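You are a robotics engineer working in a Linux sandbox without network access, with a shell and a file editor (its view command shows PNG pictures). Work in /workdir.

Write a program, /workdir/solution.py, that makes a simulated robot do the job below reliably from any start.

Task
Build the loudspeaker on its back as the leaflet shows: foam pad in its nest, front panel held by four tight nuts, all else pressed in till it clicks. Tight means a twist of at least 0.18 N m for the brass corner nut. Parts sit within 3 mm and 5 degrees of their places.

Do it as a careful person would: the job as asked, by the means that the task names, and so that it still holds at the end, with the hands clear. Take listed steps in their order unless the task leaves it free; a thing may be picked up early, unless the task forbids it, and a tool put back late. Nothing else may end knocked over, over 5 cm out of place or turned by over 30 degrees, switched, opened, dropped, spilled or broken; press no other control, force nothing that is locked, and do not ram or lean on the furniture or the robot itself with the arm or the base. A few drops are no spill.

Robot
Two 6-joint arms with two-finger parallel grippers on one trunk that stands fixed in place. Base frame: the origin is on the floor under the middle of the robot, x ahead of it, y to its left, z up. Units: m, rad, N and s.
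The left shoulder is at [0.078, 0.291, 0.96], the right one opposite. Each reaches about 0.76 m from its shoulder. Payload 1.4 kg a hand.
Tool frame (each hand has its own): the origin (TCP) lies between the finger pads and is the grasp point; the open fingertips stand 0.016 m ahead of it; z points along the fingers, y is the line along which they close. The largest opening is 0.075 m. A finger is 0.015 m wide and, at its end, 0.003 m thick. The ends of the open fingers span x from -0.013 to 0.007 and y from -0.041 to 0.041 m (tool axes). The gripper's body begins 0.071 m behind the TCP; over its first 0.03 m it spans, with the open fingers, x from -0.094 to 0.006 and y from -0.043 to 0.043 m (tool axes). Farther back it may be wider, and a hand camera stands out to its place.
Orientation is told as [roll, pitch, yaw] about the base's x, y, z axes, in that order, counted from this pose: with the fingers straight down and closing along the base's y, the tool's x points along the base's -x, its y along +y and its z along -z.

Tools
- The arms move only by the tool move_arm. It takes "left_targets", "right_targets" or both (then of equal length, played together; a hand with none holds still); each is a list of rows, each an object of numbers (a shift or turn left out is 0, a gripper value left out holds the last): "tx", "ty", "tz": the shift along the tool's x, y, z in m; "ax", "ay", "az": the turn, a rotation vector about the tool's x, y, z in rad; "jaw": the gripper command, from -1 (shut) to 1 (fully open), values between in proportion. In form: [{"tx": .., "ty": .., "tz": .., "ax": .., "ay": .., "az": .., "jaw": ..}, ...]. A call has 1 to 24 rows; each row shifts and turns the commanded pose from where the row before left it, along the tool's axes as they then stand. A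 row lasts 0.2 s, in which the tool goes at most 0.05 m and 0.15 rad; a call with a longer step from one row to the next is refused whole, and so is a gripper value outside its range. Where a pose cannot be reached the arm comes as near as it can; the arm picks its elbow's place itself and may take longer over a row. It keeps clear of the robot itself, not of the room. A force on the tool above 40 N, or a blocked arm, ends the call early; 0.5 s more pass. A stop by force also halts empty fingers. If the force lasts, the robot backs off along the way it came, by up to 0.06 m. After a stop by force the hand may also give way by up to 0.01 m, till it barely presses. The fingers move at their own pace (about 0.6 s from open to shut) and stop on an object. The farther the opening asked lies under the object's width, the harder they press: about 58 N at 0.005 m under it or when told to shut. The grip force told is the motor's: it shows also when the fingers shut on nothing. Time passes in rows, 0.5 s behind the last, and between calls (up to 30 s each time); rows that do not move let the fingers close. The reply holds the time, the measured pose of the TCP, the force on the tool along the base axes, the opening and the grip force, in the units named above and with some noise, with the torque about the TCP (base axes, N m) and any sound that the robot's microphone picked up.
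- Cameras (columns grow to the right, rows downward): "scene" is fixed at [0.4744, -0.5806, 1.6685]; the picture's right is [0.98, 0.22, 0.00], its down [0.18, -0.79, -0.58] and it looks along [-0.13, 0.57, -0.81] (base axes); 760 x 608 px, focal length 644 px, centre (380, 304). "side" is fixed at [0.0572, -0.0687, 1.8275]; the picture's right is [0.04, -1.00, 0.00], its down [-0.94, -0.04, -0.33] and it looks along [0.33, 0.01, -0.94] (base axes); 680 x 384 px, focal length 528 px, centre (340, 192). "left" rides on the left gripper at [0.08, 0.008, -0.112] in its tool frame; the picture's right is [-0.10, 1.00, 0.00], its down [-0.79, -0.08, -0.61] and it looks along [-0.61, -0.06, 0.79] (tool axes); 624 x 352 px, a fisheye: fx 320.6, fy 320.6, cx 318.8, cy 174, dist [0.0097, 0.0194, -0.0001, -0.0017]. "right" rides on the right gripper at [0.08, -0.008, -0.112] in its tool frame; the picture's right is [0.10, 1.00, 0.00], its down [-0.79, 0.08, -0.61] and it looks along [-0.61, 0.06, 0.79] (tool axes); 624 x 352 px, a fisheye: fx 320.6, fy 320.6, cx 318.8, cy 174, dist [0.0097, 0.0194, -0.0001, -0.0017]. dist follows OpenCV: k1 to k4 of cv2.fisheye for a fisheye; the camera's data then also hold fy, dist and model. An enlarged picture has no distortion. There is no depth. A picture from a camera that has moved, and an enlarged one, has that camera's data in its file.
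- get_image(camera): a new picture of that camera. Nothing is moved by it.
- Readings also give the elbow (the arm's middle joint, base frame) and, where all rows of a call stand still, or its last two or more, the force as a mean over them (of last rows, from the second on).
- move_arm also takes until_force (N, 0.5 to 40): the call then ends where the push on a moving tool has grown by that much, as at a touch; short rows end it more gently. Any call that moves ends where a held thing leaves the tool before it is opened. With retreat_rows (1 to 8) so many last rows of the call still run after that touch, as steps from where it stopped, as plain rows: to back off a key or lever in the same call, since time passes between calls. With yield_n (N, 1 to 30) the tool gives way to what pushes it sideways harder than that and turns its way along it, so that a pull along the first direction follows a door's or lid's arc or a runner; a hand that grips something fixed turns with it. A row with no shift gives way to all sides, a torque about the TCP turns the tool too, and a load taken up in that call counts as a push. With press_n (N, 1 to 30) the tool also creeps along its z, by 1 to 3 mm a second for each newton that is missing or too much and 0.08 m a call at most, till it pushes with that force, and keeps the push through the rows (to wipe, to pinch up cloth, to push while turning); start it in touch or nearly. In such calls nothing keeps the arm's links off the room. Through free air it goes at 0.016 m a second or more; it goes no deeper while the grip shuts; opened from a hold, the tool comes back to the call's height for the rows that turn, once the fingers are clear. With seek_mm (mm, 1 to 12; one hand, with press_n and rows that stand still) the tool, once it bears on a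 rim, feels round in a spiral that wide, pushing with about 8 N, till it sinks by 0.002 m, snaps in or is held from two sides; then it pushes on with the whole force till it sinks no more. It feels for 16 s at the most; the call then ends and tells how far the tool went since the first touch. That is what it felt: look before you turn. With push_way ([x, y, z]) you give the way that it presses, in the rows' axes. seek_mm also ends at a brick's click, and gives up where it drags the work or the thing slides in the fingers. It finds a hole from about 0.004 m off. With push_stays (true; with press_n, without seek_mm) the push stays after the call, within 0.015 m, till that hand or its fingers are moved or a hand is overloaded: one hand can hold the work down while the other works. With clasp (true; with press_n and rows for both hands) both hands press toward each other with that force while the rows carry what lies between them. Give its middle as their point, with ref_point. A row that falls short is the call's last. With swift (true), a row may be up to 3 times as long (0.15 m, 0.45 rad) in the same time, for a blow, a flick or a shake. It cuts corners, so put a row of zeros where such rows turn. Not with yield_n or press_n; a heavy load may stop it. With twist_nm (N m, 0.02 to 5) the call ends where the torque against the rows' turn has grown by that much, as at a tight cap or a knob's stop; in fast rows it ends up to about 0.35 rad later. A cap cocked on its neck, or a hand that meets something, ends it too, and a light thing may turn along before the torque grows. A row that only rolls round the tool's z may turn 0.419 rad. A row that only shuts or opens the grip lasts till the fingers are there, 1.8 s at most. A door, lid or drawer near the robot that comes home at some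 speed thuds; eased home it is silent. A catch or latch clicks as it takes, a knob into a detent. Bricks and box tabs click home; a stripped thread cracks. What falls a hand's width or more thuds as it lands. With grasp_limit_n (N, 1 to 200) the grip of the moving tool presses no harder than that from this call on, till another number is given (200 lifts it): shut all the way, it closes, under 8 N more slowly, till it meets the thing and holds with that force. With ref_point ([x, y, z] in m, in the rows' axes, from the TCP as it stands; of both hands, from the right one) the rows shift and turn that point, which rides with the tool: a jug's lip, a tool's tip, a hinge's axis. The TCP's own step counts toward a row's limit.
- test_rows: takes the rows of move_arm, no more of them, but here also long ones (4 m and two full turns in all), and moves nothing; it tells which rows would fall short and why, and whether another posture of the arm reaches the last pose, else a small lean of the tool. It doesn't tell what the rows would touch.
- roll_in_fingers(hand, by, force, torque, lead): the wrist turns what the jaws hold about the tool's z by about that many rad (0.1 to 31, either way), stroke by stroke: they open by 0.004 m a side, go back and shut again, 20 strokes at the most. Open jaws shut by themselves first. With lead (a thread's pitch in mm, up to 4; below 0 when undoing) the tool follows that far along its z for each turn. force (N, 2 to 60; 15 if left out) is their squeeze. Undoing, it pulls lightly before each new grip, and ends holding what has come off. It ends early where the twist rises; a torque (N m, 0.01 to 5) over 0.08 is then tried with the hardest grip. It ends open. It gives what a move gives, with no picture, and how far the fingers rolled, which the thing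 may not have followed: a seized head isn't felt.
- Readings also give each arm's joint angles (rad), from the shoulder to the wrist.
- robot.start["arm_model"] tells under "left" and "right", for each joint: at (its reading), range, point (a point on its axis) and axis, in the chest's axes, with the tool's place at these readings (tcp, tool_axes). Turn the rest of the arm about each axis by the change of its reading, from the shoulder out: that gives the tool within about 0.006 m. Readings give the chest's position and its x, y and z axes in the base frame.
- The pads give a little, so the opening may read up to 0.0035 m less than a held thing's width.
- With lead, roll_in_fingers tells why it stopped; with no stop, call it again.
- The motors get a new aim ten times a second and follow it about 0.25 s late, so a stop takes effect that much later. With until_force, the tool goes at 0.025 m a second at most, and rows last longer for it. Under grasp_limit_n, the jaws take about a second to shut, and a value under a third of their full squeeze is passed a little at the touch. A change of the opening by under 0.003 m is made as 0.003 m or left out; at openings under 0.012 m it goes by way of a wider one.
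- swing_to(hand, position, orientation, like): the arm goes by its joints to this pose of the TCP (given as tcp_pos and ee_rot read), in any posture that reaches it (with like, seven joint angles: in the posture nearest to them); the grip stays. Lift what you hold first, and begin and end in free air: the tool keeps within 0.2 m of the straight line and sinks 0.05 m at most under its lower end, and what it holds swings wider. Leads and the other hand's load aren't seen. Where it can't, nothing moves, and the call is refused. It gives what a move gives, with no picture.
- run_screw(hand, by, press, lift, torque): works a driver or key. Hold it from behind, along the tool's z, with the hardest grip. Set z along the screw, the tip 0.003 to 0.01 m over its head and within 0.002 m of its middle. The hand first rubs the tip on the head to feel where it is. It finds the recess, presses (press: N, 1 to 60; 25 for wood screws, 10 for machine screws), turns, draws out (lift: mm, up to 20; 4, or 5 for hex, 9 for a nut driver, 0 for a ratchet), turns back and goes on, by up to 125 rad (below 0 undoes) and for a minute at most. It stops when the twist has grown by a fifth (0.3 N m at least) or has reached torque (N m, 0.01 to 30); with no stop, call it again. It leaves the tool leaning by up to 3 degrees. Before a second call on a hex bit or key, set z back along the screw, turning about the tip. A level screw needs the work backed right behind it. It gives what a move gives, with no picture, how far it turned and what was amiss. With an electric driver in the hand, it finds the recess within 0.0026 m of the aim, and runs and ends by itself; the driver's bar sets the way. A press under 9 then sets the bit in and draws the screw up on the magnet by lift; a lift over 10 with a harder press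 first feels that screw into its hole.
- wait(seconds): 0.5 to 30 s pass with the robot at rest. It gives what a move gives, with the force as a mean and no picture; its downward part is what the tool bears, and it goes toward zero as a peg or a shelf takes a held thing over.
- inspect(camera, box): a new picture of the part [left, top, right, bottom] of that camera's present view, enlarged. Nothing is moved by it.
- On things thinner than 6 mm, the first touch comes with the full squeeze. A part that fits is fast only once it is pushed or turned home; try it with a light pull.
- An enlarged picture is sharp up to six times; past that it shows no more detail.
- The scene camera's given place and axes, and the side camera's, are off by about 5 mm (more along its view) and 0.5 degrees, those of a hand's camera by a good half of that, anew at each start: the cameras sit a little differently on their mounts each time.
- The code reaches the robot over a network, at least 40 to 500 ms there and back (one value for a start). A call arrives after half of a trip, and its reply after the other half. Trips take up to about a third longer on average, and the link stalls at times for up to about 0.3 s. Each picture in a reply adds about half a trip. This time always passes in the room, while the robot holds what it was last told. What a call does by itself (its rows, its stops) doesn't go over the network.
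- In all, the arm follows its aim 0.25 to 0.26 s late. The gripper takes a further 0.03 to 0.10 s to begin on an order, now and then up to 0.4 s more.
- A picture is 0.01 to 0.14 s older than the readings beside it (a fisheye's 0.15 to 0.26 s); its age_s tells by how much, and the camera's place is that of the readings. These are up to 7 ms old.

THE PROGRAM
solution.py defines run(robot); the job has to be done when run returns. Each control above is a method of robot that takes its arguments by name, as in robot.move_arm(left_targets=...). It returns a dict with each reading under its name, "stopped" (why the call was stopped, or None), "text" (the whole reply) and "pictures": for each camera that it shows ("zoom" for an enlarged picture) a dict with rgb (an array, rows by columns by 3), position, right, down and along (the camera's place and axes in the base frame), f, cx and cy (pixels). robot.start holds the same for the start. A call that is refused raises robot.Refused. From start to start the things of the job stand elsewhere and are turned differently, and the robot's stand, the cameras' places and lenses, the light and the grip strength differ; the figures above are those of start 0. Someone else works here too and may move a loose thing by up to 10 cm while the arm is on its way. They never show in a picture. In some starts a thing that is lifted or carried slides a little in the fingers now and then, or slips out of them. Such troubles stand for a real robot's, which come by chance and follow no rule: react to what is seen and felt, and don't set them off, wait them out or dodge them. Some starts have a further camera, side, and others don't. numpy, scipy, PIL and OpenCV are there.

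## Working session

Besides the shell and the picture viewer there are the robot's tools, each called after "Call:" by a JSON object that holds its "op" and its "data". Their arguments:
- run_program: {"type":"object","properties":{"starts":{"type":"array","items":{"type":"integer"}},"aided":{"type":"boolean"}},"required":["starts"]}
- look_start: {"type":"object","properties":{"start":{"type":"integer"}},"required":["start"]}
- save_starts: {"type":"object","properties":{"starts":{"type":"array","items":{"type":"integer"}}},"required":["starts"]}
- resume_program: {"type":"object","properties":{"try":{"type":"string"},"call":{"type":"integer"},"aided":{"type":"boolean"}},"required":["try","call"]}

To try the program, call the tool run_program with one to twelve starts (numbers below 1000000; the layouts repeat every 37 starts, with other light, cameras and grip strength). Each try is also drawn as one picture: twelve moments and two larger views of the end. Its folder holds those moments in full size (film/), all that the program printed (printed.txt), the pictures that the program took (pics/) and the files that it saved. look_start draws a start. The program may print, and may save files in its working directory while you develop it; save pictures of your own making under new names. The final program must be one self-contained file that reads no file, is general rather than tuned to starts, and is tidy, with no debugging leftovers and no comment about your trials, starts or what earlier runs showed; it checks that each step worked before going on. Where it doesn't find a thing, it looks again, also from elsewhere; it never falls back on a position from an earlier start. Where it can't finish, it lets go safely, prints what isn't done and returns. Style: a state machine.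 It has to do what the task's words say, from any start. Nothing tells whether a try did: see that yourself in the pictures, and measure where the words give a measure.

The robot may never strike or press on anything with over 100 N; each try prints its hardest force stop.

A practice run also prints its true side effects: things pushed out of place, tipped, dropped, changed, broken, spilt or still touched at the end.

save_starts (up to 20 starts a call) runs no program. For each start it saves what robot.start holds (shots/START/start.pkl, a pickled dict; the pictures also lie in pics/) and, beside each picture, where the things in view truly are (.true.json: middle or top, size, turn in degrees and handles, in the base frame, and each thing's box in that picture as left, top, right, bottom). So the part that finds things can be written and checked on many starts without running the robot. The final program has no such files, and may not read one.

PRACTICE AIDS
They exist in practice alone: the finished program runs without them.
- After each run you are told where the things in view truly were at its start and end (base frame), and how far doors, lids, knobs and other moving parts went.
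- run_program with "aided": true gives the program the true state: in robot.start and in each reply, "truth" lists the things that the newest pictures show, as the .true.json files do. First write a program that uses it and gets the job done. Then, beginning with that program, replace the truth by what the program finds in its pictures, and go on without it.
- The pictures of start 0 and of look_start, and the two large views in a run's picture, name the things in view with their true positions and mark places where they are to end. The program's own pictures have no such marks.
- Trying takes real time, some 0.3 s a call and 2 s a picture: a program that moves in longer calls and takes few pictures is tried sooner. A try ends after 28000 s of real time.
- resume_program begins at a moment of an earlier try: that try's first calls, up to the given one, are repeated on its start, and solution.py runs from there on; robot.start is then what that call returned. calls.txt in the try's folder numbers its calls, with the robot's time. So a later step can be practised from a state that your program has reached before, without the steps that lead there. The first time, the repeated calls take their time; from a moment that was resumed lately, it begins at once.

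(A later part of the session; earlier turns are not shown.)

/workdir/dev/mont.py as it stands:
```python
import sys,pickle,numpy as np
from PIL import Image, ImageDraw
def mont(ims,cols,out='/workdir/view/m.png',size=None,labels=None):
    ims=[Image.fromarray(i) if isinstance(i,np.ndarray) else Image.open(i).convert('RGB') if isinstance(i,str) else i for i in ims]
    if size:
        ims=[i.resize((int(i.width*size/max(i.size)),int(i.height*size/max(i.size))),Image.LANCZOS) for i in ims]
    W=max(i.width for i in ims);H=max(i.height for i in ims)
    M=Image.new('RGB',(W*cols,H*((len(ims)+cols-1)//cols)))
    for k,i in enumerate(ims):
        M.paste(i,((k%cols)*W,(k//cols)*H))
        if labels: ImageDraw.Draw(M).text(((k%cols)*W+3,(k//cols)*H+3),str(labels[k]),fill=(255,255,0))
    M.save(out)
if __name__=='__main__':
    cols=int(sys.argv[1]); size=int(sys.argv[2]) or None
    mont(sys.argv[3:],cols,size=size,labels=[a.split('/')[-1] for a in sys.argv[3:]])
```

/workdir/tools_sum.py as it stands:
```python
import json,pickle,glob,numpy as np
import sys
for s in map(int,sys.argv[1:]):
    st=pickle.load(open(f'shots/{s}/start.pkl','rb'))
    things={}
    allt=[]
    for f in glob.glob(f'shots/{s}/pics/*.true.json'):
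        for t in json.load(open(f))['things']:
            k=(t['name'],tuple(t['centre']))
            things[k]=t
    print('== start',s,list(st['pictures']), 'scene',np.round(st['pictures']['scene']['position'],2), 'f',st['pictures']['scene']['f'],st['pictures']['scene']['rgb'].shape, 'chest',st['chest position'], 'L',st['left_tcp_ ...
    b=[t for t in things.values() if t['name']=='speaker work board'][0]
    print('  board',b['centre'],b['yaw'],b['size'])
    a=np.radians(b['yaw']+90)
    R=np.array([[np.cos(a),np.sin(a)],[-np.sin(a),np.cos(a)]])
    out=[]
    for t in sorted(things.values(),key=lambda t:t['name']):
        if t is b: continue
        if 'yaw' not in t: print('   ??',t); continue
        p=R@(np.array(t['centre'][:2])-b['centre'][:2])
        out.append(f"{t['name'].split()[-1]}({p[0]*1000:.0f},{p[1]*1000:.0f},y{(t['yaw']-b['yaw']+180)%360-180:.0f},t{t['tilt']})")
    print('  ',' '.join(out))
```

```bash
cd /workdir; cat > dev/sc <<'EOF'
#!/usr/bin/env python3
"""compact nut log: sc RUN_START [from call] [to call]"""
import sys,re
lo=int(sys.argv[2]) if len(sys.argv)>2 else 0; hi=int(sys.argv[3]) if len(sys.argv)>3 else 10**9
on=False; out=''
for l in open('/workdir/runs/%s/log.txt'%sys.argv[1]):
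    l=l.strip(); w=l.split()
    m=re.match(r'^([A-Z_]+) (\w*) ?c(\d+) t(\d+)',l)
    if m:
        on=lo<=int(m[3])<=hi
        if on: out+='\n'+'%s c%s '%(m[1],m[3])
        continue
    if not on or not w: continue
    f=lambda s:'('+','.join('%.0f'%float(x) for x in s.split()).replace('-0','0')+')'
    b=re.findall(r'\[([^\]]*)\]',l)
    if w[0]=='cabinet' and b: out+='cab%s%s '%(w[1][1:4],f(b[0]+' '+b[1].split()[2]))
    elif w[0]=='stroke': out+='%s%s '%(w[1][0],f(b[0]))
    elif w[0]=='nut' and 'height' in l: out+='h%s '%w[3]
    elif w[0]=='back': out+='b%sw%.0f '%(f(b[0]),float(w[w.index('w')+1]))
    elif w[0]=='turn': out+='t%s%s '%(f(b[0]),w[w.index('Mz')+1][:5].replace('0.','.'))
    elif w[0]=='tighten': out+='T%s '%w[w.index('Mz')+1][:5]
    elif w[0]=='landed': out+='L%s(%s) '%(w[1][1:],b[0])
    elif w[0]=='peck': out+='p%s(%s) '%(w[1],b[0]) if 'L' not in out.split('\n')[-1] else ''
    elif w[0]=='TROUBLE': out+='!!'+l[8:70]+' '
    elif w[0]=='plan': out+=' '.join(w[1:8])+' '
    elif w[0]=='!' and 'torque grew' in l: out+='TQ '
    elif w[0] in('held','stud','see'): out+='%s%s '%(w[0],[x for x in w if re.match(r'^[01]\.\d\d',x)][0][1:4])
    elif w[0]=='search': out+=l[:110]+' '
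print(out)
EOF
chmod +x dev/sc; dev/sc 037_start2 110 | cut -c1-330 | grep -v "^LOOK\|^PICK" | head -40
```

```text
SCREW c118 cab.68(1,0,0,5) l(0,0,61,-44,-149) h7.2 b(-2,-2,13)w21 t(0,-1,12)+.04 b(-1,-2,11)w22 t(2,1,11)+.01 b(-2,-4,11)w22 t(2,1,10)+.03 b(-2,-4,11)w22 t(3,1,10)+.04 
SCREW c133 cab.78(-1,0,0,0) h3.9 b(-1,-3,10)w22 t(2,1,9)+.06 b(-2,-4,9)w22 t(2,2,9)+.07 b(-2,-4,9)w22 t(2,2,8)+.01 b(-3,-4,8)w21 t(2,2,8)+.02 
SCREW c144 cab.78(0,0,1,-3) h1.6 b(-2,-3,6)w22 t(2,2,7)+.04 b(-3,-2,7)w22 t(-1,0,7)+.04 b(-2,-2,6)w22 TQ t(0,1,6)-.06 
TIGHTEN c156 cab.70(-1,0,0,-4) h0.7 T+0.43 
PLAN c176 nut left 3.1 final 0/30/0 -16/30/0 G 
INSERT c189 held.71 cab.67(0,-1,2,-13) cab.67(0,0,1,-1) stud.62 held.63 cab.64(0,0,2,1) p-15/31/1(-0.5 1.9 9.3) cab.64(0,0,0,-3) L.66(-1.58 1.90 -0.7) cab.63(0,0,0,-1) L.69(0.64 -0.99 -1.2) cab.63(0,0,0,0) L.68(1.23 -0.24 -1.2) cab.63(0,0,1,2) L.37(-10.36 2.98 -6.1) 
SCREW c208 cab.65(0,1,0,2) l(40,0,44,-21,-86) h6.3 b(4,1,20)w21 t(2,-5,18)+.02 b(4,2,21)w21 t(2,-6,20)+.07 b(4,2,20)w21 t(1,-5,18)+.08 b(2,1,17)w21 t(1,-3,15)+.03 b(4,2,19)w21 t(1,-5,17)+.06 b(4,2,18)w21 t(1,-4,16)+.06 
SCREW c225 cab.84(1,-2,1,-3) h3.8 b(2,3,18)w21 t(1,-2,16)+.08 b(2,2,17)w21 t(1,-2,16)+.07 b(3,2,9)w21 t(0,-1,8)+.03 b(2,4,16)w21 t(0,-1,15)+.05 b(1,2,14)w21 t(0,-1,13)+.00 b(1,2,15)w21 t(1,-1,14)+.06 
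SCREW c240 cab.86(0,-1,1,-2) h1.5 b(1,2,12)w21 t(1,0,11)+.03 b(1,1,13)w21 t(1,-1,12)+.02 b(1,1,13)w21 t(1,-1,11)+.06 b(3,1,14)w21 t(2,-3,12)+.24 b(2,1,10)w22 t(1,1,9)+.22 b(3,2,12)w22 TQ t(1,-1,12)+.03 
TIGHTEN c258 cab.67(0,1,0,-2) h0.3 T+0.20 T+0.01 T+0.40 
PLAN c280 nut right 2.5 final 75/25/-0 43/25/0 G 
INSERT c289 held.74 cab.72(1,0,0,-1) cab.72(0,0,-1,0) stud.50 held.76 cab.73(0,0,0,-2) p43/24/-0(-1.0 -0.8 6.9) cab.73(0,1,0,2) L.45(-5.54 -5.97 -4.4) 
SCREW c302 cab.68(-1,0,0,2) l(0,0,74,-31,-136) h6.5 b(0,-2,13)w22 t(1,1,12)+.04 b(-1,-4,14)w22 t(1,1,12)+.02 b(-1,-4,14)w22 t(2,2,12)+.05 b(-1,-4,12)w22 t(0,1,11)+.05 
SCREW c316 cab.70(0,0,-1,5) h3.9 b(-1,-4,12)w22 t(2,2,12)+.06 b(-1,-4,11)w22 t(0,-1,10)+.09 b(-1,-4,11)w22 t(2,2,11)+.05 b(-1,-2,10)w22 t(-1,-2,10)-.01 
SCREW c327 cab.69(-2,-2,-1,-6) h1.7 b(-1,-5,10)w22 t(5,6,10)+.05 b(0,-3,9)w22 t(3,3,8)+.08 b(0,-2,9)w22 t(-1,-1,9)+.03 b(-1,-5,10)w22 t(-14,3,12)-.02 
TIGHTEN c341 cab.65(0,2,0,3) !!Lost('the nut is not on its stud') 
RECOVER c346 
PLAN c352 nut left 2.1 final -122/-0/0 -137/-0/-0 G 
INSERT c360 held.53 !!Trouble('the cabinet is not where it was') 
RECOVER c364 
INSERT c367 held.52 !!Trouble('the cabinet is not where it was') 
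RECOVER c370 
INSERT c373 held.48 !!Trouble('the cabinet is not where it was') 
RECOVER c376 !!Stopped('stopped in row 7 (left hand): the held thing left the 
RECOVER c379 
SEARCH c393 search nut 2 0.69[92.5 158.6 11.2] 0.64[92.7 190.2 10.8] 0.50[-128.7 -244.1 8.6] 0.39[17.4 177.4 11.1] 0.28[25 
SEARCH c407 search woofer 22 0.73[81.1 -160.6 31.0] 0.27[94.7 -185.4 41.0] search ring 22 0.74[79.9 -301.6 3.6] 0.34[120.3 -236.7 29.1] search tweeter 22 0.73[-14.2 -168.4 13.7] 0.38[114.2 -106.3 21.5] 0.37[126.1 -273.0 20.0] 0.27[122.6 96.7 20.8 search tube 22 0.60[-78.1 -375.0 10.1] 0.59[-28.2 -367.2 10.7] 0.46[151.1 -80.6 22.
SEARCH c464 search nut 2 0.56[-85.5 227.0 11.4] 0.53[-85.8 188.5 10.7] 
PLAN c477 failed no way to take the nut 
SEARCH c483 search woofer 19 0.73[81.2 -160.8 31.3] 0.25[103.9 -194.8 40.7] search ring 19 0.65[79.1 -300.0 4.5] 0.34[115.9 -233.5 24.3] search tweeter 19 0.72[-14.1 -168.5 13.4] 0.43[125.7 -257.2 20.7] 0.38[145.0 -283.4 19.4] search tube 19 0.59[-79.5 -372.6 15.2] 0.56[-30.9 -365.0 16.2] 0.45[151.3 -80.4 22.2] 0.40[140.6 -112.5
SEARCH c539 search nut 2 0.62[76.8 358.6 11.0] 0.59[-86.5 194.0 11.0] 0.58[-86.6 226.9 10.8] 
PLAN c552 failed no way to take the nut 
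FINISH c560 
```

```bash
cd /workdir; awk '/^SCREW nut c327/{f=1} f' runs/037_start2/log.txt | head -16 | cut -c1-150; ls runs/037_start2 | grep -E "^my0(6[0-9]|7[0-9])" | tr '\n' ' '
```

```text
SCREW nut c327 t849
   cabinet 0.69/146 [-1.6 -1.6 -0.7] [-3.3 0.3 -5.6] total [-1.7 0.2 -24.4] #65
   nut 0.43 height 1.7 err [0.9 1.2 1.3] y68 t0 at [-96.0 59.0 101.5] #66
   back 74/-0/-0 [-1.2 -5.3 9.9] w 22.0 F [ 1.1 -0.6  0.1] Mz +0.000 lag [-7.1 -24.9 13.4 -2.5 2.9 4.2]
   turn 0.15 -133/-1/0 [5.3 5.7 9.6] w 22.4 F [3.7 0.5 1. ] Mz +0.050 lag [5.9 -34.7 27.2 -7.7 -21.9 -57.1]
   back 74/1/-0 [-0.3 -2.7 8.9] w 22.0 F [ 2.  -0.6 -0.8] Mz -0.030 lag [-9.1 -25.3 15.7 -6.6 -13.1 2.9]
   turn 0.15 -135/-1/0 [3.3 3.3 8.3] w 21.0 F [ 2.9 -0.6  0.5] Mz +0.080 lag [4.0 -24.4 11.9 0.5 -9.1 -23.6]
   back 74/1/-0 [-0.1 -2.5 8.7] w 22.4 F [ 2.1 -1.  -0.1] Mz +0.030 lag [-8.1 -24.8 16.4 -7.6 -12.1 1.9]
   turn 0.15 -134/0/-0 [-0.9 -1.0 8.9] w 21.3 F [ 1.6 -2.   0.7] Mz +0.030 lag [-0.7 -30.2 27.9 -16.6 1.3 -46.8]
   back 74/-0/-0 [-1.1 -4.6 9.7] w 22.0 F [ 1.1 -1.4 -0.1] Mz -0.010 lag [-7.1 -22.9 17.3 -8.4 -1.0 8.3]
      ! 337 stopped in row 7 (left hand): the held thing left the tool; the commanded pose is now the measured one
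   turn 0.15 -3/-3/-0 [-13.8 2.9 12.2] w 15.0 F [ 1.1 -0.2  1.1] Mz -0.020 lag [0.1 -2.0 -1.4 -1.0 0.0 0.6]
   jaw 50 -> 50.0
TIGHTEN nut c341 t901
   cabinet 0.65/347 [0.5 2.1 -0.0] [-0.4 -2.0 2.9] total [-0.9 2.5 -21.5] #67
   nut FAILED 0.26 #68
my060_landed.jpg my061_cab.jpg my062_nut.jpg my063_cab.jpg my064_nut.jpg my065_cab.jpg my066_nut.jpg my067_cab.jpg my068_nutfail.jpg my069_nut.jpg my070_nut.jpg my071_nut.jpg my072_held.jpg my073_cabfail.jpg my074_held.jpg my075_cabfail.jpg my076_held.jpg my077_cabfail.jpg my078_nut.jpg my079_nut.jpg 
```

```bash
cd /workdir; python3 dev/mont.py 3 420 runs/037_start2/my066_nut.jpg runs/037_start2/my067_cab.jpg runs/037_start2/my068_nutfail.jpg; awk '/^TIGHTEN nut c341/{f=1} f' runs/037_start2/log.txt | head -16 | cut -c1-150
```

```text
TIGHTEN nut c341 t901
   cabinet 0.65/347 [0.5 2.1 -0.0] [-0.4 -2.0 2.9] total [-0.9 2.5 -21.5] #67
   nut FAILED 0.26 #68
   TROUBLE Lost('the nut is not on its stud')
RECOVER nut c346 t907
nut: the nut is not on its stud
   jaw 62 -> 61.9
LOOK nut c350 t914
   see nut l 74/-10/-0 0.50 moved [1.1 2.4 -1.6] 0.0deg tilt 0 err [-1.2 -0.3 0.9] y-114 t0 #69
PLAN nut c352 t919
   plan nut left 2.1 final -122/-0/0 -137/-0/-0 G [2.0 0.0 21.0] open [44.5 44.5]
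PICK nut c352 t919
   see nut l -121/-0/-0 0.46 moved [-0.4 -0.4 0.1] 0.0deg tilt 0 err [-0.8 0.2 0.8] y-114 t0 #70
   trim -122/0/0 [-0.2 1.3 -1.4] -> [-0.2 1.3 -1.4] 0 calls
   jaw 0 -> 21.7
   see nut l -122/-0/0 0.39 moved [0.2 -0.1 -0.0] 0.1deg tilt 0 err [-1.1 0.3 0.9] y-114 t0 #71
```

View /workdir/view/m.png

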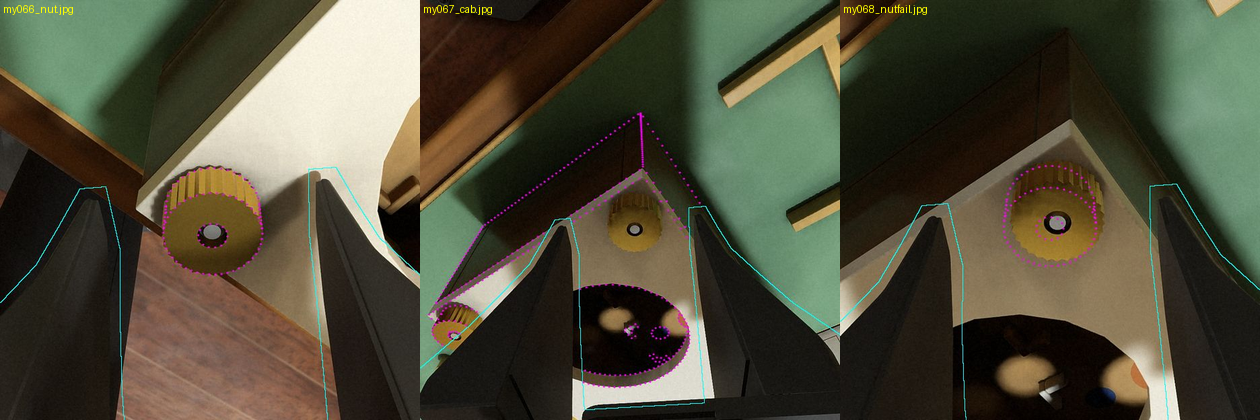

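```bash
cd /workdir; dev/sc 037_start11 110 | grep -v "^LOOK\|^PICK\|^RECOVER" | sed -e 's/cab\.[0-9]*([^)]*) L/L/g' | cut -c1-260 | sed -n '5,34p'
```

```text
TIGHTEN c155 cab.67(0,-2,1,0) h-1.3 T+0.36 
PLAN c173 nut left 3.9 final -30/35/-0 -15/35/0 G 
INSERT c187 held.68 cab.65(1,0,-1,-12) cab.64(0,1,0,1) stud.45 held.70 cab.59(0,0,-1,1) p-15/36/1(-0.2 0.1 6.1) L.35(-12.96 3.62 -5.8) 
SCREW c200 cab.64(0,0,-1,7) l(45,0,31,-19,-69) h6.5 b(0,-4,19)w21 t(1,-4,18)+.07 b(2,0,19)w22 t(1,-4,17)+.07 b(3,0,17)w22 t(2,-4,16)+.09 b(2,-1,19)w22 t(2,-3,17)+.04 b(2,0,18)w22 t(1,-3,16)+.07 b(3,0,17)w22 t(2,-4,15)+.06 
SCREW c217 cab.78(0,-2,-2,3) h4.8 b(1,1,16)w22 t(0,0,14)+.06 b(1,0,16)w22 t(1,0,15)+.07 b(1,0,16)w22 t(1,-1,14)+.08 b(1,0,16)w22 t(1,-1,14)+.07 b(1,0,16)w22 t(1,1,15)+.08 b(3,1,15)w22 t(2,0,14)+.04 
SCREW c232 cab.81(1,-1,-2,-4) h3.3 b(1,1,16)w22 t(1,1,14)+.05 b(1,1,15)w22 t(1,1,14)+.06 b(1,1,15)w22 t(1,1,14)+.07 b(1,1,15)w22 t(1,1,14)+.10 b(0,0,12)w22 t(1,2,12)+.07 b(0,0,14)w22 t(1,2,13)+.07 
SCREW c247 cab.83(1,-1,0,-5) h1.9 b(0,1,11)w22 t(0,3,10)+.02 b(0,1,15)w21 t(1,0,14)+.04 b(2,1,14)w22 t(2,0,13)+.06 b(2,0,14)w22 t(2,1,13)+.05 b(-1,-3,13)w21 t(1,1,12)+.06 b(-2,-4,12)w21 t(1,1,13)+.19 
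SCREW c262 cab.82(0,-1,-2,-9) h0.5 b(1,1,14)w21 t(1,1,13)+.12 b(1,0,13)w21 t(1,1,13)+.20 b(-2,-4,13)w21 t(-6,1,19)-.04 
TIGHTEN c274 cab.64(2,2,-1,-19) h0.3 T+0.47 
PLAN c292 nut right 3.0 final 45/30/0 42/30/0 G 
INSERT c301 held.77 cab.72(0,-1,0,7) cab.71(0,0,0,1) stud.37 held.70 cab.70(0,0,0,0) p42/30/-0(0.1 0.6 11.7) L.69(0.93 0.81 0.4) L.67(0.56 0.47 0.3) L.48(-8.09 -7.98 -4.4) 
SCREW c318 cab.61(0,0,1,0) l(0,0,75,-30,-135) h6.7 b(0,-2,13)w22 t(0,-3,12)+.06 b(0,-3,12)w22 t(3,1,10)+.06 b(-1,-2,11)w22 t(1,-2,10)+.03 b(-1,-2,11)w21 t(0,-2,10)+.01 
SCREW c332 cab.61(1,-2,0,4) h4.4 b(-2,-3,10)w22 t(3,4,9)+.04 b(-1,-1,10)w22 t(0,0,10)+.03 b(-1,-1,9)w22 t(2,2,9)+.04 b(-1,-1,8)w22 t(1,2,8)+.04 
SCREW c343 cab.64(1,4,-1,1) h2.2 b(-1,-2,6)w22 t(0,-1,6)+.11 b(-1,-3,7)w22 t(-1,-2,6)+.04 b(-2,-5,6)w22 t(-1,-2,6)+.19 b(-2,-4,6)w22 TQ t(0,1,6)-.08 
TIGHTEN c357 cab.59(-1,1,1,-8) h-0.2 T+0.40 
PLAN c378 nut right 5.1 final 45/45/-0 28/45/0 G 
INSERT c390 held.79 cab.65(0,0,0,0) cab.65(0,0,0,1) stud.35 held.76 cab.67(0,0,1,-7) p27/44/-1(1.2 0.3 11.3) L.71(2.60 0.48 0.7) L.65(-4.35 -2.26 -0.5) L.63(0.21 -0.45 -0.0) L.49(0.71 0.36 -0.1) L.44(-0.10 -0.10 0.2) L.21(-4.57 -2.80 -0.8) L.15(0.04 -0.58 -0.6
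INSERT c441 held.81 cab.35(-16,-9,2,20) !!Trouble('the cabinet is not where it was') 
INSERT c448 held.79 cab.37(-5,-16,-2,7) !!Trouble('the cabinet is not where it was') 
SET_DOWN c455 held.57 
PLAN c469 nut right 5.9 final 46/50/-0 21/44/0 G 
INSERT c481 held.80 !!Trouble('the cabinet is not where it was') 
INSERT c488 held.81 !!Trouble('the cabinet is not where it was') 
INSERT c494 held.85 !!Trouble('the cabinet is not where it was') 
FINISH c497 held.88 
```

```bash
cd /workdir; awk '/^INSERT nut c390/{f=1} f' runs/037_start11/log.txt | head -75 | sed -n '7,75p' | awk '/peck/{printf "%s %s %s %s  ",$2,$3,$4,$5} /cabinet/{printf "cab %s %s %s %s ",$2,$3,$4,$5} /landed/{print $2,$4,$5,$6,"Fz",$10,$11} /TROUBLE|!/{print}' | cut -c1-160
```

```text
cab 0.67/299 [0.4 -0.0 0.7] 27/44/-1 [1.2 0.3 11.3]  cab 0.67/298 [-0.2 1.0 -0.1] 0.71 [2.60 0.48 0.7] Fz 1.0 #80
27/43/-1 [-2.0 -0.4 10.3]  cab 0.69/286 [-0.1 0.2 0.1] 0.65 [-4.35 -2.26 -0.5] Fz 0.8 #82
27/44/-1 [0.1 0.2 10.8]  cab 0.67/292 [-0.1 0.2 0.2] 0.63 [0.21 -0.45 -0.0] Fz 2.2 #84
27/44/-1 [0.4 1.1 10.8]  cab 0.67/296 [-0.6 0.4 0.2] 0.49 [0.71 0.36 -0.1] Fz 1.4 #86
27/44/-1 [-1.1 0.8 10.8]  cab 0.68/293 [-0.1 0.5 -0.0] 0.44 [-0.10 -0.10 0.2] Fz 0.4 #88
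27/43/-1 [-1.4 0.4 10.1]  cab 0.68/287 [-0.5 0.3 0.2] 0.21 [-4.57 -2.80 -0.8] Fz 2.1 #90
27/44/-1 [1.8 2.5 10.3]  cab 0.68/294 [-0.5 0.6 0.2] 0.15 [0.04 -0.58 -0.6] Fz 1.5 #92
28/44/-0 [0.2 1.5 10.0]  cab 0.68/294 [0.2 -0.4 0.0] 0.14 [-2.37 -1.26 -0.7] Fz 2.0 #94
27/44/-1 [0.8 2.5 10.2]  cab 0.68/294 [-0.5 0.7 -0.0] 0.11 [-0.70 -0.27 -0.5] Fz 1.2 #96
28/44/-0 [1.1 2.4 9.9]  cab 0.68/293 [-0.2 -0.3 -0.1] 0.09 [-1.28 -0.27 -0.7] Fz 1.4 #98
27/44/-1 [1.4 1.6 10.0]  cab 0.68/293 [-0.2 0.5 0.1] 0.10 [-1.45 -1.42 -0.8] Fz 1.8 #100
28/45/-0 [4.2 3.5 9.7]  cab 0.69/290 [-0.2 -0.0 0.2] 0.11 [-0.95 -0.66 -1.3] Fz 1.7 #102
27/45/-1 [3.8 3.4 9.6]  cab 0.68/287 [-0.6 0.8 0.1] 0.13 [-0.64 -1.00 -1.1] Fz 0.8 #104
28/45/-0 [5.3 4.4 9.3]  cab 0.67/285 [-0.2 -0.4 0.5] 0.11 [-2.44 -1.26 -1.8] Fz 0.4 #106
28/45/-0 [5.4 4.9 8.9]  cab 0.65/284 [-0.4 0.3 0.1] 0.10 [-3.07 -1.03 -1.9] Fz 1.3 #108
27/46/-1 [8.5 5.7 8.7]  cab 0.65/283 [-1.2 0.3 0.2] 0.11 [-1.34 -1.41 -2.2] Fz 1.3 #110
28/46/-0 [9.6 6.8 7.9]  cab 0.64/277 [-1.4 -0.5 0.2] 0.08 [-4.35 -2.27 -3.0] Fz 0.8 #112
28/46/-0 [10.9 7.1 3.0]  cab 0.66/250 [-2.6 -1.4 0.2] 0.14 [-26.13 -14.12 -7.9] Fz -0.3 #114
28/47/-0 [12.5 8.8 4.4]  cab 0.61/246 [-4.9 -1.3 0.0] 0.14 [-19.25 -10.36 -6.4] Fz 0.2 #116
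28/47/-0 [13.5 8.5 2.5]  cab 0.56/248 [-7.7 -2.9 0.1] 0.12 [-29.65 -17.31 -8.5] Fz 0.4 #118
   TROUBLE Trouble('the nut does not go on its stud')
cab 0.35/291 [-16.4 -9.0 1.9] cab FAILED 0.18 #121  cab Trouble('the cabinet is not    TROUBLE Trouble('the cabinet is not where it was')
```

```bash
cd /workdir; python3 dev/mont.py 3 420 runs/037_start11/my084_landed.jpg runs/037_start11/my088_landed.jpg runs/037_start11/my092_landed.jpg runs/037_start11/my098_landed.jpg runs/037_start11/my106_landed.jpg runs/037_start11/my112_landed.jpg; sed -n '/^def refine/,/^def /p' src/55_find.py | head -30;  sed -n '/^def track/,/^def /p' src/55_find.py | head -30
```

```text
def refine(views, kind, T, blockers, size, lift=0.0007, tilt=0.01):
    """Fits a part near a pose, within about these spreads."""
    middle = moved(T, kind.middle)
    twists = spreads(np.diag([size, size, lift]), np.diag([tilt, tilt, min(size / kind.reach, 0.15)]))
    found = fit([view.cut(middle, kind.size + 4 * size + 0.004) for view in views], [(kind.shape, T)], middle, twists, blockers)
    return Sighting(found.move @ T, found.score if found.count > 20 else 0.0)


def track(view, thing, blockers, pivot, shifts, turns):
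def track(view, thing, blockers, pivot, shifts, turns):
    """Fits a part that may have moved by these spreads (one in each row) or, if that fits plainly better, by more."""
    part = view.cut(thing.middle, thing.kind.size + 0.025)
    near, far = (fit([part], [thing.part], pivot, spreads(scale * shifts, scale * turns), blockers) for scale in (1, 4))
    found, scale = (far, 4) if far.score > near.score + 0.05 and far.count > 0.8 * near.count else (near, 1)
    # A part's apparent size tells its distance only roughly, so what was known before counts along the line of sight.
    sight, firmness = thing.middle - view.eye, np.linalg.inv(scale ** 2 * shifts.T @ shifts)
    step = moved(found.move, pivot) - pivot
    back = sight @ firmness @ step / (sight @ firmness @ sight + (thing.kind.size / OUTLINE_ERROR) ** 2)
    return Sighting(shift(-back * sight) @ found.move @ thing.T, found.score if found.count > 15 else 0.0)


def silver_end(view, capacitor, blockers):
```

View /workdir/view/m.png

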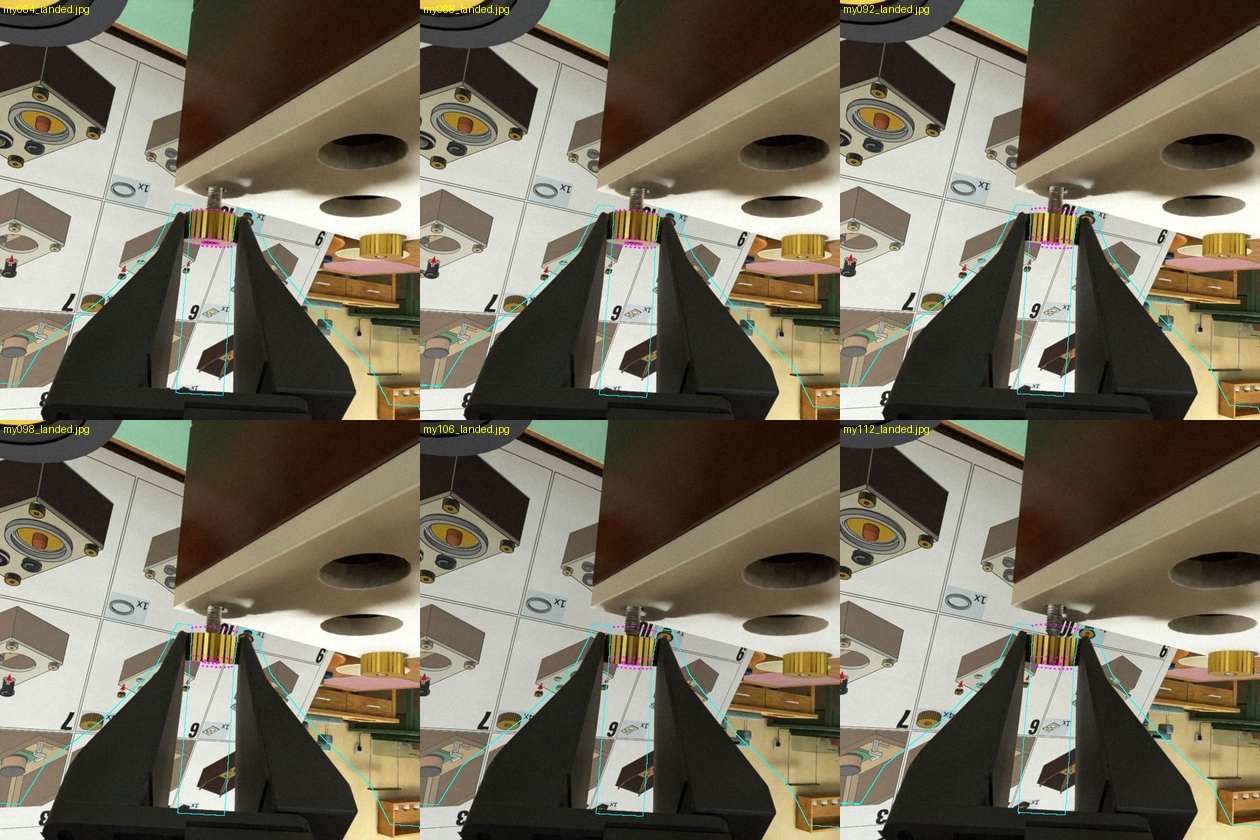

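```bash
cd /workdir; dev/sc 037_start10 110 | grep -v "^LOOK\|^PICK c[0-9]* see.. see.. $\|^RECOVER" | sed -e 's/cab\.[0-9]*([^)]*) L/L/g' -e 's/b([^)]*)w2[012] t([^)]*)+\.0. /./g' | cut -c1-230 | head -32
```

```text
PLAN c118 nut right 1.5 final -74/0/0 135/0/0 G 
PICK c118 see.51 see.49 
INSERT c127 held.38 cab.74(0,-1,2,2) cab.74(0,0,2,0) stud.45 held.38 cab.73(0,0,2,-1) p135/-3/1(0.5 -1.2 5.4) L.47(3.49 -2.89 -5.8) 
SCREW c141 cab.63(0,1,0,0) r(0,0,134,29,-76) h6.6 ....
SCREW c154 cab.70(-1,1,0,6) h4.7 ....
SCREW c165 cab.69(-1,0,0,-1) h2.3 ..b(2,-4,10)w22 t(0,1,9)+.10 b(3,-4,10)w21 TQ t(2,-4,10)+.00 
TIGHTEN c179 cab.63(-1,-1,0,-4) h0.8 T+0.50 
PLAN c197 nut right 4.3 final -45/40/0 30/40/0 G 
PICK c197 see.68 see.84 
INSERT c206 held.62 cab.63(-2,1,0,-2) cab.64(0,0,0,0) stud.58 held.60 cab.61(0,0,0,-1) p30/38/0(1.6 -1.2 6.4) L.28(-13.98 -8.81 -5.5) 
SCREW c219 cab.68(1,3,-1,5) l(45,0,15,-30,-75) h6.6 ......
SCREW c239 cab.78(0,3,1,4) h4.6 ......
SCREW c254 cab.79(-1,3,0,13) h3.1 ......
SCREW c269 cab.68(1,5,0,8) h1.6 .....b(2,6,14)w21 t(0,-2,14)+.18 
SCREW c284 cab.66(-4,3,0,20) h1.0 b(2,4,15)w21 t(8,-6,18)-.01 
TIGHTEN c292 cab.66(0,3,0,23) h0.3 T+0.31 T+0.41 
PLAN c313 nut right 1.6 final 75/-5/-0 154/-5/0 G 
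PICK c313 see.43 see.36 
INSERT c320 held.53 cab.75(0,-2,1,7) cab.75(0,0,1,2) stud.56 held.50 cab.82(1,0,0,0) p154/-5/1(-0.4 -0.5 5.5) L.45(2.80 -1.40 -6.0) 
SCREW c333 cab.67(1,2,0,-4) l(0,0,63,-42,-147) h7.0 ....
SCREW c349 cab.62(-3,-2,0,2) h3.8 ....
SCREW c360 cab.63(1,0,0,16) !!Lost('the nut is not on its stud') 
PLAN c368 nut left 1.9 final -70/10/1 -40/10/-0 G 
PICK c368 see.49 see.58 
INSERT c378 held.70 !!Trouble('the cabinet is not where it was') 
INSERT c384 held.64 !!Trouble('the cabinet is not where it was') 
INSERT c390 held.69 !!Trouble('the cabinet is not where it was') 
SET_DOWN c396 held.58 
PLAN c406 nut left 1.8 final -56/11/1 -40/10/-0 G 
PICK c406 see.43 see.50 
INSERT c416 held.68 !!Trouble('the cabinet is not where it was') 
```

```bash
cd /workdir; dev/sc 037_start13 110 | grep -v "^PICK c[0-9]* see.. see.. $\|^RECOVER" | sed -e 's/cab\.[0-9]*([^)]*) L/L/g' -e 's/b([^)]*)w2[012] t([^)]*)+\.0. /./g' -e 's/search [wrt][a-z]* [0-9]*\( 0\.[0-9]*\[[^]]*\]\)*//g' | cut -c1-200 | head -36
```

```text
INSERT c116 held.61 cab.75(0,0,0,0) cab.75(0,0,0,0) stud.51 held.59 cab.78(0,0,0,3) p-61/9/2(-2.0 -0.1 7.2) L.45(-2.31 4.48 -3.9) 
SCREW c129 cab.68(2,1,0,0) l(0,0,50,-55,-160) h6.3 ....
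SCREW c142 cab.79(0,-1,-1,3) h3.4 ....
SCREW c153 cab.78(0,-2,0,1) h1.1 ..b(-3,-4,8)w22 TQ t(4,5,8)+.00 
TIGHTEN c165 cab.68(3,-2,0,10) h0.8 T+0.50 
LOOK c182 see.00 see.60 
PLAN c190 nut left 3.9 final -0/8/0 -29/50/0 G 
PICK c190 see.00 
LOOK c194 see.01 see.05 
SEARCH c203 search nut 2 0.59[-86.2 129.2 11.4] 0.42[-86.3 222.8 11.6] 0.36[-36.7 63.7 103.8] 0.32[-72.5 182.7 11.1] 
LOOK c208 see.10 see.17 
SEARCH c215     0.43 
LOOK c268 see.18 see.07 
SEARCH c275 search nut 2 
LOOK c280 see.03 see.03 
SEARCH c288     
LOOK c340 see.22 see.24 
SEARCH c348 search nut 2 0.62[44.2 360.2 11.5] 0.54[44.0 389.3 3.6] 0.53[92.3 380.8 10.1] 
LOOK c352 see.67 
PLAN c356 nut right 3.9 final 90/35/0 46/35/0 G 
PICK c356 see.55 see.60 
INSERT c368 held.58 cab.61(-3,2,0,-5) cab.61(0,0,0,1) stud.66 held.43 cab.61(2,-3,0,-8) p45/35/0(0.1 1.2 5.4) L.26(-7.77 -9.86 -5.7) 
SCREW c381 cab.70(1,1,0,2) l(25,0,37,-33,-103) h6.2 ......
SCREW c399 cab.79(4,-8,4,-16) h3.5 ......
SCREW c414 cab.78(4,-5,7,-22) h1.2 ..
TIGHTEN c424 !!OutOfReach("a pose is out of the arm's reach") 
FINISH c425 
```

```bash
cd /workdir; grep -E "search nut|search (panel|tube)" runs/037_start13/log.txt | head -3 | cut -c1-220; python3 tools_sum.py 13 | cut -c1-600 | head -16; awk '/^LOOK nut c182/{f=1} f' runs/037_start13/log.txt | head -12 | cut -c1-140
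```

```text
   search tube 26 0.73[-8.3 -411.5 2.9] 0.60[81.5 -395.9 4.1] 0.31[-9.0 125.7 36.9] 0.30[-188.4 -112.4 8.4] 0.29[69.9 117.2 44.3] 0.25[14.8 -430.9 3.5]
   search nut 26 0.79[-121.3 -96.3 5.1] 0.76[-105.4 -188.8 5.1] 0.74[-105.0 -246.9 5.5] 0.54[96.1 117.3 40.9] 0.51[47.7 120.8 34.3] 0.48[95.4 231.1 36.3]
   search nut 2 0.59[-86.2 129.2 11.4] 0.42[-86.3 222.8 11.6] 0.36[-36.7 63.7 103.8] 0.32[-72.5 182.7 11.1]
== start 13 ['scene', 'right', 'left', 'side'] scene [ 0.64 -0.07  1.83] f 691.6 (608, 760, 3) chest [-0.0001, 0.0002, 0.96] L [0.2657, 0.0665, 1.0139] R [0.2792, -0.1816, 1.0118]
  board [0.426, -0.006, 0.773] -90.0 [0.76, 0.3, 0.026]
   capacitor(62,374,y-93,t90) nut(-121,-96,y122,t0) nut(-105,-188,y0,t0) nut(-105,-246,y0,t0) nut(-105,-304,y0,t0) panel(0,178,y0,t0) board(-149,337,y-135,t0) tube(82,-393,y0,t106) tube(-8,-410,y-39,t86) leaflet(252,-94,y0,t0) ring(80,-300,y0,t0) cabinet(0,0,y0,t0) tweeter(-144,-392,y63,t42) woofer(80,-160,y0,t0) pad(75,325,y0,t0)
LOOK nut c182 t423
   see nut l -105/-1/-0 0.00 moved [0.0 0.0 0.0] 0.0deg tilt 41 err [-191.6 -175.9 58.6] y66 t0 #29
   see nut l -30/26/0 0.60 moved [-1.3 -0.3 -0.1] 0.6deg tilt 42 err [-190.3 -175.6 58.6] y66 t0 #30
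PLAN nut c190 t438
   plan nut left 3.9 final -0/8/0 -29/50/0 G [-7.9 0.0 18.2] open [44.5 44.5]
PICK nut c190 t438
   see nut l -1/8/0 0.00 moved [0.0 0.0 0.0] 0.0deg tilt 42 err [-190.3 -175.6 58.6] y66 t0 #31
LOOK nut c194 t445
   see nut l 90/-10/-1 0.01 moved [0.0 0.0 0.0] 0.0deg tilt 42 err [-190.3 -175.6 58.6] y66 t0 #32
   see nut l -120/8/-0 0.05 moved [0.0 0.0 0.0] 0.0deg tilt 42 err [-190.3 -175.6 58.6] y66 t0 #33
SEARCH nut c203 t465
   search nut 2 0.59[-86.2 129.2 11.4] 0.42[-86.3 222.8 11.6] 0.36[-36.7 63.7 103.8] 0.32[-72.5 182.7 11.1]
```

```bash
cd /workdir; sed -n 1,165p src/55_find.py; sed -n '/^def silver_end/,$p' src/55_find.py
```

```text
# ---------------------------------------------------------------- finding things in pictures

BINS, UNSEEN, OUTLINE_ERROR = 8, 0.25, 0.15 * MM
# Colours as log(red / green) and log(blue / green), with their spread.
GREY, BLUE, DARK_GREEN = (0.02, -0.03, 0.11), (-0.4, 0.55, 0.3), (-0.85, -0.6, 0.3)
BRASS, YELLOW, PALE_YELLOW = (0.17, -0.85, 0.28), (0.12, -0.9, 0.17), (0.07, -0.59, 0.12)
GLARE, WOOD, GROUND = (0.02, -0.2, 0.14), (0.25, -0.5, 0.25), [(-0.27, -0.28, 0.12), (0.42, -0.65, 0.2)]
# What a part shows, however it is turned: rings (radius and height in mm) and the colours to be seen there.
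LOOKS = {"crossover": [(19, 4, [DARK_GREEN, GREY]), (10, 4, [DARK_GREEN, GREY]), (26, 4, [DARK_GREEN])],
         "capacitor": [(3, 8, [BLUE])], "foam": [(17, 22, [PALE_YELLOW])], "panel": [(60, 23, [GREY])],
         "nut": [(7, 10, [BRASS, PALE_YELLOW, GLARE])], "tube": [(7, 14, [GREY])], "tweeter": [(16, 20, [GREY])],
         "woofer": [(25, 42, [YELLOW]), (45, 44, [GREY])], "ring": [(46.5, 8, [GREY])],
         "cabinet": [(45, 10, [WOOD, GREY])]}


def hue(rgb):
    rgb = rgb.astype(np.float32) + 6
    return np.log(rgb[..., [0, 2]] / rgb[..., [1]])


def edge_field(view):
    """For each direction and pixel: how plainly an edge with that normal passes within a pixel."""
    image = view.level(1)
    gx, gy = (cv2.Sobel(image, cv2.CV_32F, *order) / 4 for order in ((1, 0), (0, 1)))
    xx, yy, xy = (gx * gx).sum(2), (gy * gy).sum(2), (gx * gy).sum(2)
    contrast = (xx + yy) / (cv2.blur(np.linalg.norm(image, axis=2), (5, 5)) + 60) ** 2
    strength, angle = contrast / (contrast + 0.1 ** 2), np.arctan2(2 * xy, xx - yy) / 2
    field = np.array([strength * np.cos(angle - k * np.pi / BINS) ** 12 for k in range(BINS)], np.float32)
    for layer in field:
        layer[:] = np.maximum(layer - cv2.blur(layer, (9, 9)) / 2, 0)
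        layer[:] = cv2.GaussianBlur(cv2.dilate(layer, np.ones((3, 3))), (0, 0), 1)
    field[:, view.free == 0] = field[:, [0, -1]] = field[:, :, [0, -1]] = UNSEEN
    return field


def agreement(view, field, parts, offsets, blockers=(), spacing=5):
    """How well the parts' outlines lie on edges, for each offset of the parts."""
    points, tangents = outlines(view, parts, spacing)
    seen = clear_of(view.eye, points, parts, blockers)
    if seen.sum() < 8:
        return np.full(len(offsets), UNSEEN)
    points, tangents = points[seen], tangents[seen]
    dx, dy = (view.project(points + 1e-4 * tangents) - view.project(points)).T
    bins = np.round(np.arctan2(dx, -dy) / np.pi * BINS).astype(int) % BINS
    a, b = (((points - view.eye) @ view.T[:3, :3]).T.astype(np.float32), (offsets @ view.T[:3, :3]).T.astype(np.float32))
    scale = np.float32(view.f) / np.maximum(a[2] + b[2][:, None], 0.01)
    u, v = (np.clip((a[k] + b[k][:, None]) * scale + np.float32(view.centre[k] + 0.5), 0, field.shape[2 - k] - 1).astype(int)
            for k in (0, 1))
    return field[bins, v, u].mean(1)


def find_board(views, kinds, tilt):
    """The pose of the board with the cabinet and the panel on it, and how well it fits the best view."""
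    def parts(T):
        return [(board_shape(), T), (kinds["cabinet"].shape, T), (kinds["panel"].shape, T @ shift(np.array(PANEL_REST) * MM))]

    middle, best = np.array([0.43, 0, 0.77]), (0.0, None)
    offsets = grid(np.arange(-0.2, 0.2, 0.01), np.arange(-0.22, 0.22, 0.01), (-0.04, -0.02, 0, 0.02, 0.04))
    for view in views:
        small = view.cut(middle, 0.7, 0.005)
        field = edge_field(small)
        turned = [shift(middle) @ spin(yaw * DEG) for yaw in range(-24, 25, 3)]
        worth = np.array([agreement(small, field, parts(T), offsets, spacing=6) for T in turned])
        for _ in range(3):
            i, j = np.unravel_index(worth.argmax(), worth.shape)
            worth[:, np.linalg.norm(offsets - offsets[j], axis=1) < 0.045] = 0
            T = shift(offsets[j]) @ turned[i]
            found = fit([view], parts(T), T[:3, 3], spreads(np.diag([0.008, 0.008, 0.015]), np.diag([tilt, tilt, 0.03])))
            T = found.move @ T
            if found.count > 100 and found.score > best[0]:
                best = found.score, shift(T[:3, 3]) @ spin(yaw_of(T))
        view.blurred.clear()
    return best


def likeness(views, kind, spots, blockers):
    """For each spot: how plainly the views show the part's colours there, with the board's or the table's round about."""
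    total, seen = np.zeros(len(spots)), np.full(len(spots), 0.5)
    rings = LOOKS[kind.name] + [(kind.reach / MM + 16, 0, GROUND)]
    for view in views:
        index = np.flatnonzero(unhidden(view, spots + rings[0][1] * MM * Z, [], blockers))
        colours, worth = hue(cv2.GaussianBlur(view.rgb, (0, 0), 1)), []
        for radius, height, hues in rings:
            like = np.max([np.exp(-0.5 * ((colours - np.float32(h[:2])) ** 2).sum(2) / h[2] ** 2) for h in hues], 0)
            pixels = view.project(spots[index, None] + (radius * around(8) + height * Z) * MM)
            u, v = np.moveaxis(np.clip(pixels + 0.5, 0, np.array(like.shape[::-1]) - 1).astype(int), -1, 0)
            worth.append(like[v, u].mean(1))
        total[index] += np.prod(worth[:-1], 0) ** (1 / len(worth[:-1])) * np.minimum(worth[-1] / 0.5, 1)
        seen[index] += 1
    return total / seen


def rests(kind, tilted):
    """The ways in which a part may rest, turned about its middle."""
    count = int(2 * np.pi * np.linalg.norm(kind.corners - kind.middle, axis=1).max() / 0.006)
    yaws = spin(np.arange(count) * 2 * np.pi / count)
    standing = yaws[:count // kind.turns + 1] if kind.turns else yaws[:1]
    if tilted:
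        tilts = [pose(turn(axis * angle * DEG)) for axis in around(8) for angle in ((18,) if kind.turns else (18, 38))]
        poses = [tilt @ T for tilt in tilts for T in standing]
        lying = (kind.lying - 18 * DEG, kind.lying + 18 * DEG)
    else:
        poses, lying = list(standing) + [pose(turn(X * np.pi))] * (kind.name == "tube"), (kind.lying,)
    if kind.lying:
        poses += [T @ pose(turn(Y * angle)) for T in yaws for angle in lying]
    return [T @ shift(-kind.middle) for T in poses]


Sighting = namedtuple("Sighting", "T score")


def refine(views, kind, T, blockers, size, lift=0.0007, tilt=0.01):
    """Fits a part near a pose, within about these spreads."""
    middle = moved(T, kind.middle)
    twists = spreads(np.diag([size, size, lift]), np.diag([tilt, tilt, min(size / kind.reach, 0.15)]))
    found = fit([view.cut(middle, kind.size + 4 * size + 0.004) for view in views], [(kind.shape, T)], middle, twists, blockers)
    return Sighting(found.move @ T, found.score if found.count > 20 else 0.0)


def track(view, thing, blockers, pivot, shifts, turns):
    """Fits a part that may have moved by these spreads (one in each row) or, if that fits plainly better, by more."""
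    part = view.cut(thing.middle, thing.kind.size + 0.025)
    near, far = (fit([part], [thing.part], pivot, spreads(scale * shifts, scale * turns), blockers) for scale in (1, 4))
    found, scale = (far, 4) if far.score > near.score + 0.05 and far.count > 0.8 * near.count else (near, 1)
    # A part's apparent size tells its distance only roughly, so what was known before counts along the line of sight.
    sight, firmness = thing.middle - view.eye, np.linalg.inv(scale ** 2 * shifts.T @ shifts)
    step = moved(found.move, pivot) - pivot
    back = sight @ firmness @ step / (sight @ firmness @ sight + (thing.kind.size / OUTLINE_ERROR) ** 2)
    return Sighting(shift(-back * sight) @ found.move @ thing.T, found.score if found.count > 15 else 0.0)


def silver_end(view, capacitor, blockers):
    """Evidence that the capacitor's top end is the silver one (above 0) or the plain blue one (below 0)."""
    evidence = 0.0
    for sign, z in ((1, 32), (-1, 0)):
        points = moved(capacitor.T, (np.vstack([2 * around(4), 4 * around(8)]) + z * Z) * MM)
        facing = sign * capacitor.T[:3, 2] @ unit(view.eye - points.mean(0))
        if facing > 0.5 and unhidden(view, points, [], blockers).mean() > 0.9:
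            blue = np.median(hue(sampled(view.level(1), view.project(points)[None]))[..., 1])
            evidence += sign * facing * np.clip((0.18 - blue) / 0.15, -1, 1)
    return evidence


def locate(views, scene, kind, spot, radius, blockers, enough=0.6, tilts=(False, True)):
    """The best pose of a part that rests near a spot, however it is turned."""
    small = [view.cut(spot + 0.015 * Z, kind.size + radius + 0.006, 0.0008) for view in views]
    fields = [edge_field(view) for view in small]
    steps = np.arange(-radius, radius + 1e-4, 0.002)
    offsets, best = grid(steps, steps), Sighting(None, 0.0)
    for tilted in tilts:
        poses = [scene.dropped(kind, shift(spot) @ T, tilted) for T in rests(kind, tilted)]
        worth = np.array([sum(agreement(view, field, [(kind.shape, T)], offsets, blockers)
                              for view, field in zip(small, fields)) for T in poses])
        for i in np.argsort(-worth.max(1))[:3]:
            T = scene.dropped(kind, shift(offsets[worth[i].argmax()]) @ poses[i], tilted)
            found = [refine(views, kind, T, blockers, 0.002, 0.0007 if True in tilts else 0.0015)]
            if True in tilts:
                loose = refine(views, kind, found[0].T, blockers, 0.002, 0.004, 0.15)
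                found.append(loose._replace(score=loose.score - 0.04))
            best = max(best, *found, key=lambda sighting: sighting.score)
        if best.score > enough:
            break
    return best
def silver_end(view, capacitor, blockers):
    """Evidence that the capacitor's top end is the silver one (above 0) or the plain blue one (below 0)."""
    evidence = 0.0
    for sign, z in ((1, 32), (-1, 0)):
        points = moved(capacitor.T, (np.vstack([2 * around(4), 4 * around(8)]) + z * Z) * MM)
        facing = sign * capacitor.T[:3, 2] @ unit(view.eye - points.mean(0))
        if facing > 0.5 and unhidden(view, points, [], blockers).mean() > 0.9:
            blue = np.median(hue(sampled(view.level(1), view.project(points)[None]))[..., 1])
            evidence += sign * facing * np.clip((0.18 - blue) / 0.15, -1, 1)
    return evidence


def locate(views, scene, kind, spot, radius, blockers, enough=0.6, tilts=(False, True)):
    """The best pose of a part that rests near a spot, however it is turned."""
    small = [view.cut(spot + 0.015 * Z, kind.size + radius + 0.006, 0.0008) for view in views]
    fields = [edge_field(view) for view in small]
    steps = np.arange(-radius, radius + 1e-4, 0.002)
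    offsets, best = grid(steps, steps), Sighting(None, 0.0)
    for tilted in tilts:
        poses = [scene.dropped(kind, shift(spot) @ T, tilted) for T in rests(kind, tilted)]
        worth = np.array([sum(agreement(view, field, [(kind.shape, T)], offsets, blockers)
                              for view, field in zip(small, fields)) for T in poses])
        for i in np.argsort(-worth.max(1))[:3]:
            T = scene.dropped(kind, shift(offsets[worth[i].argmax()]) @ poses[i], tilted)
            found = [refine(views, kind, T, blockers, 0.002, 0.0007 if True in tilts else 0.0015)]
            if True in tilts:
                loose = refine(views, kind, found[0].T, blockers, 0.002, 0.004, 0.15)
                found.append(loose._replace(score=loose.score - 0.04))
            best = max(best, *found, key=lambda sighting: sighting.score)
        if best.score > enough:
            break
    return best


def best_views(views, spot, blockers, count):
    """The views from different places that show most of the surroundings of a spot, the sharpest first."""
    points, chosen = spot + 0.012 * Z + 0.022 * around(8), []
    worth = [unhidden(view, points, [], blockers).mean() ** 3 * min(view.f / np.linalg.norm(view.eye - spot), 2000)
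             * unit(view.eye - spot)[2] for view in views]
    for i in np.argsort(worth)[::-1]:
        if worth[i] > 100 and all(np.linalg.norm(views[i].eye - other.eye) > 0.03 for other in chosen):
            chosen.append(views[i])
    return chosen[:count]


def search(views, scene, kind, wanted, others):
    """Looks all over the table for so many parts of a kind; the likeliest come first."""
    blockers = [thing.part for thing in others]
    spots = moved(scene.board, grid(np.arange(-0.26, 0.27, 0.005), np.arange(-0.56, 0.56, 0.005)))
    spots[:, 2] = scene.ground(spots, kind)
    spots = spots[Relief(scene.board, blockers + [scene.leaflet]).height(spots, 3) < spots[:, 2] + 0.003]
    colour, found = likeness(views, kind, spots, blockers), []
    unsearched = colour.copy()
    for _ in range(3 * wanted + 3):
        spot = spots[unsearched.argmax()]
        chosen = best_views(views, spot, blockers, 3)
        if unsearched.max() < max(0.08, 0.3 * colour.max()):
            break
        unsearched[np.linalg.norm(spots - spot, axis=1) < max(0.02, kind.reach / 2)] = 0
        T, score = locate(chosen, scene, kind, spot, 0.012, blockers, 0.35) if chosen else (None, 0)
        if score > 0.25:
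            under = np.linalg.norm((spots - moved(T, kind.middle))[:, :2], axis=1) < 0.007
            found.append(Sighting(T, (score + colour[under].max(initial=0)) / 2))
    kept = []
    for sighting in sorted(found, key=lambda s: -s.score):
        if all(np.linalg.norm(moved(sighting.T, kind.middle) - moved(other.T, kind.middle)) > 0.018 for other in kept):
            kept.append(sighting)
    return kept
```

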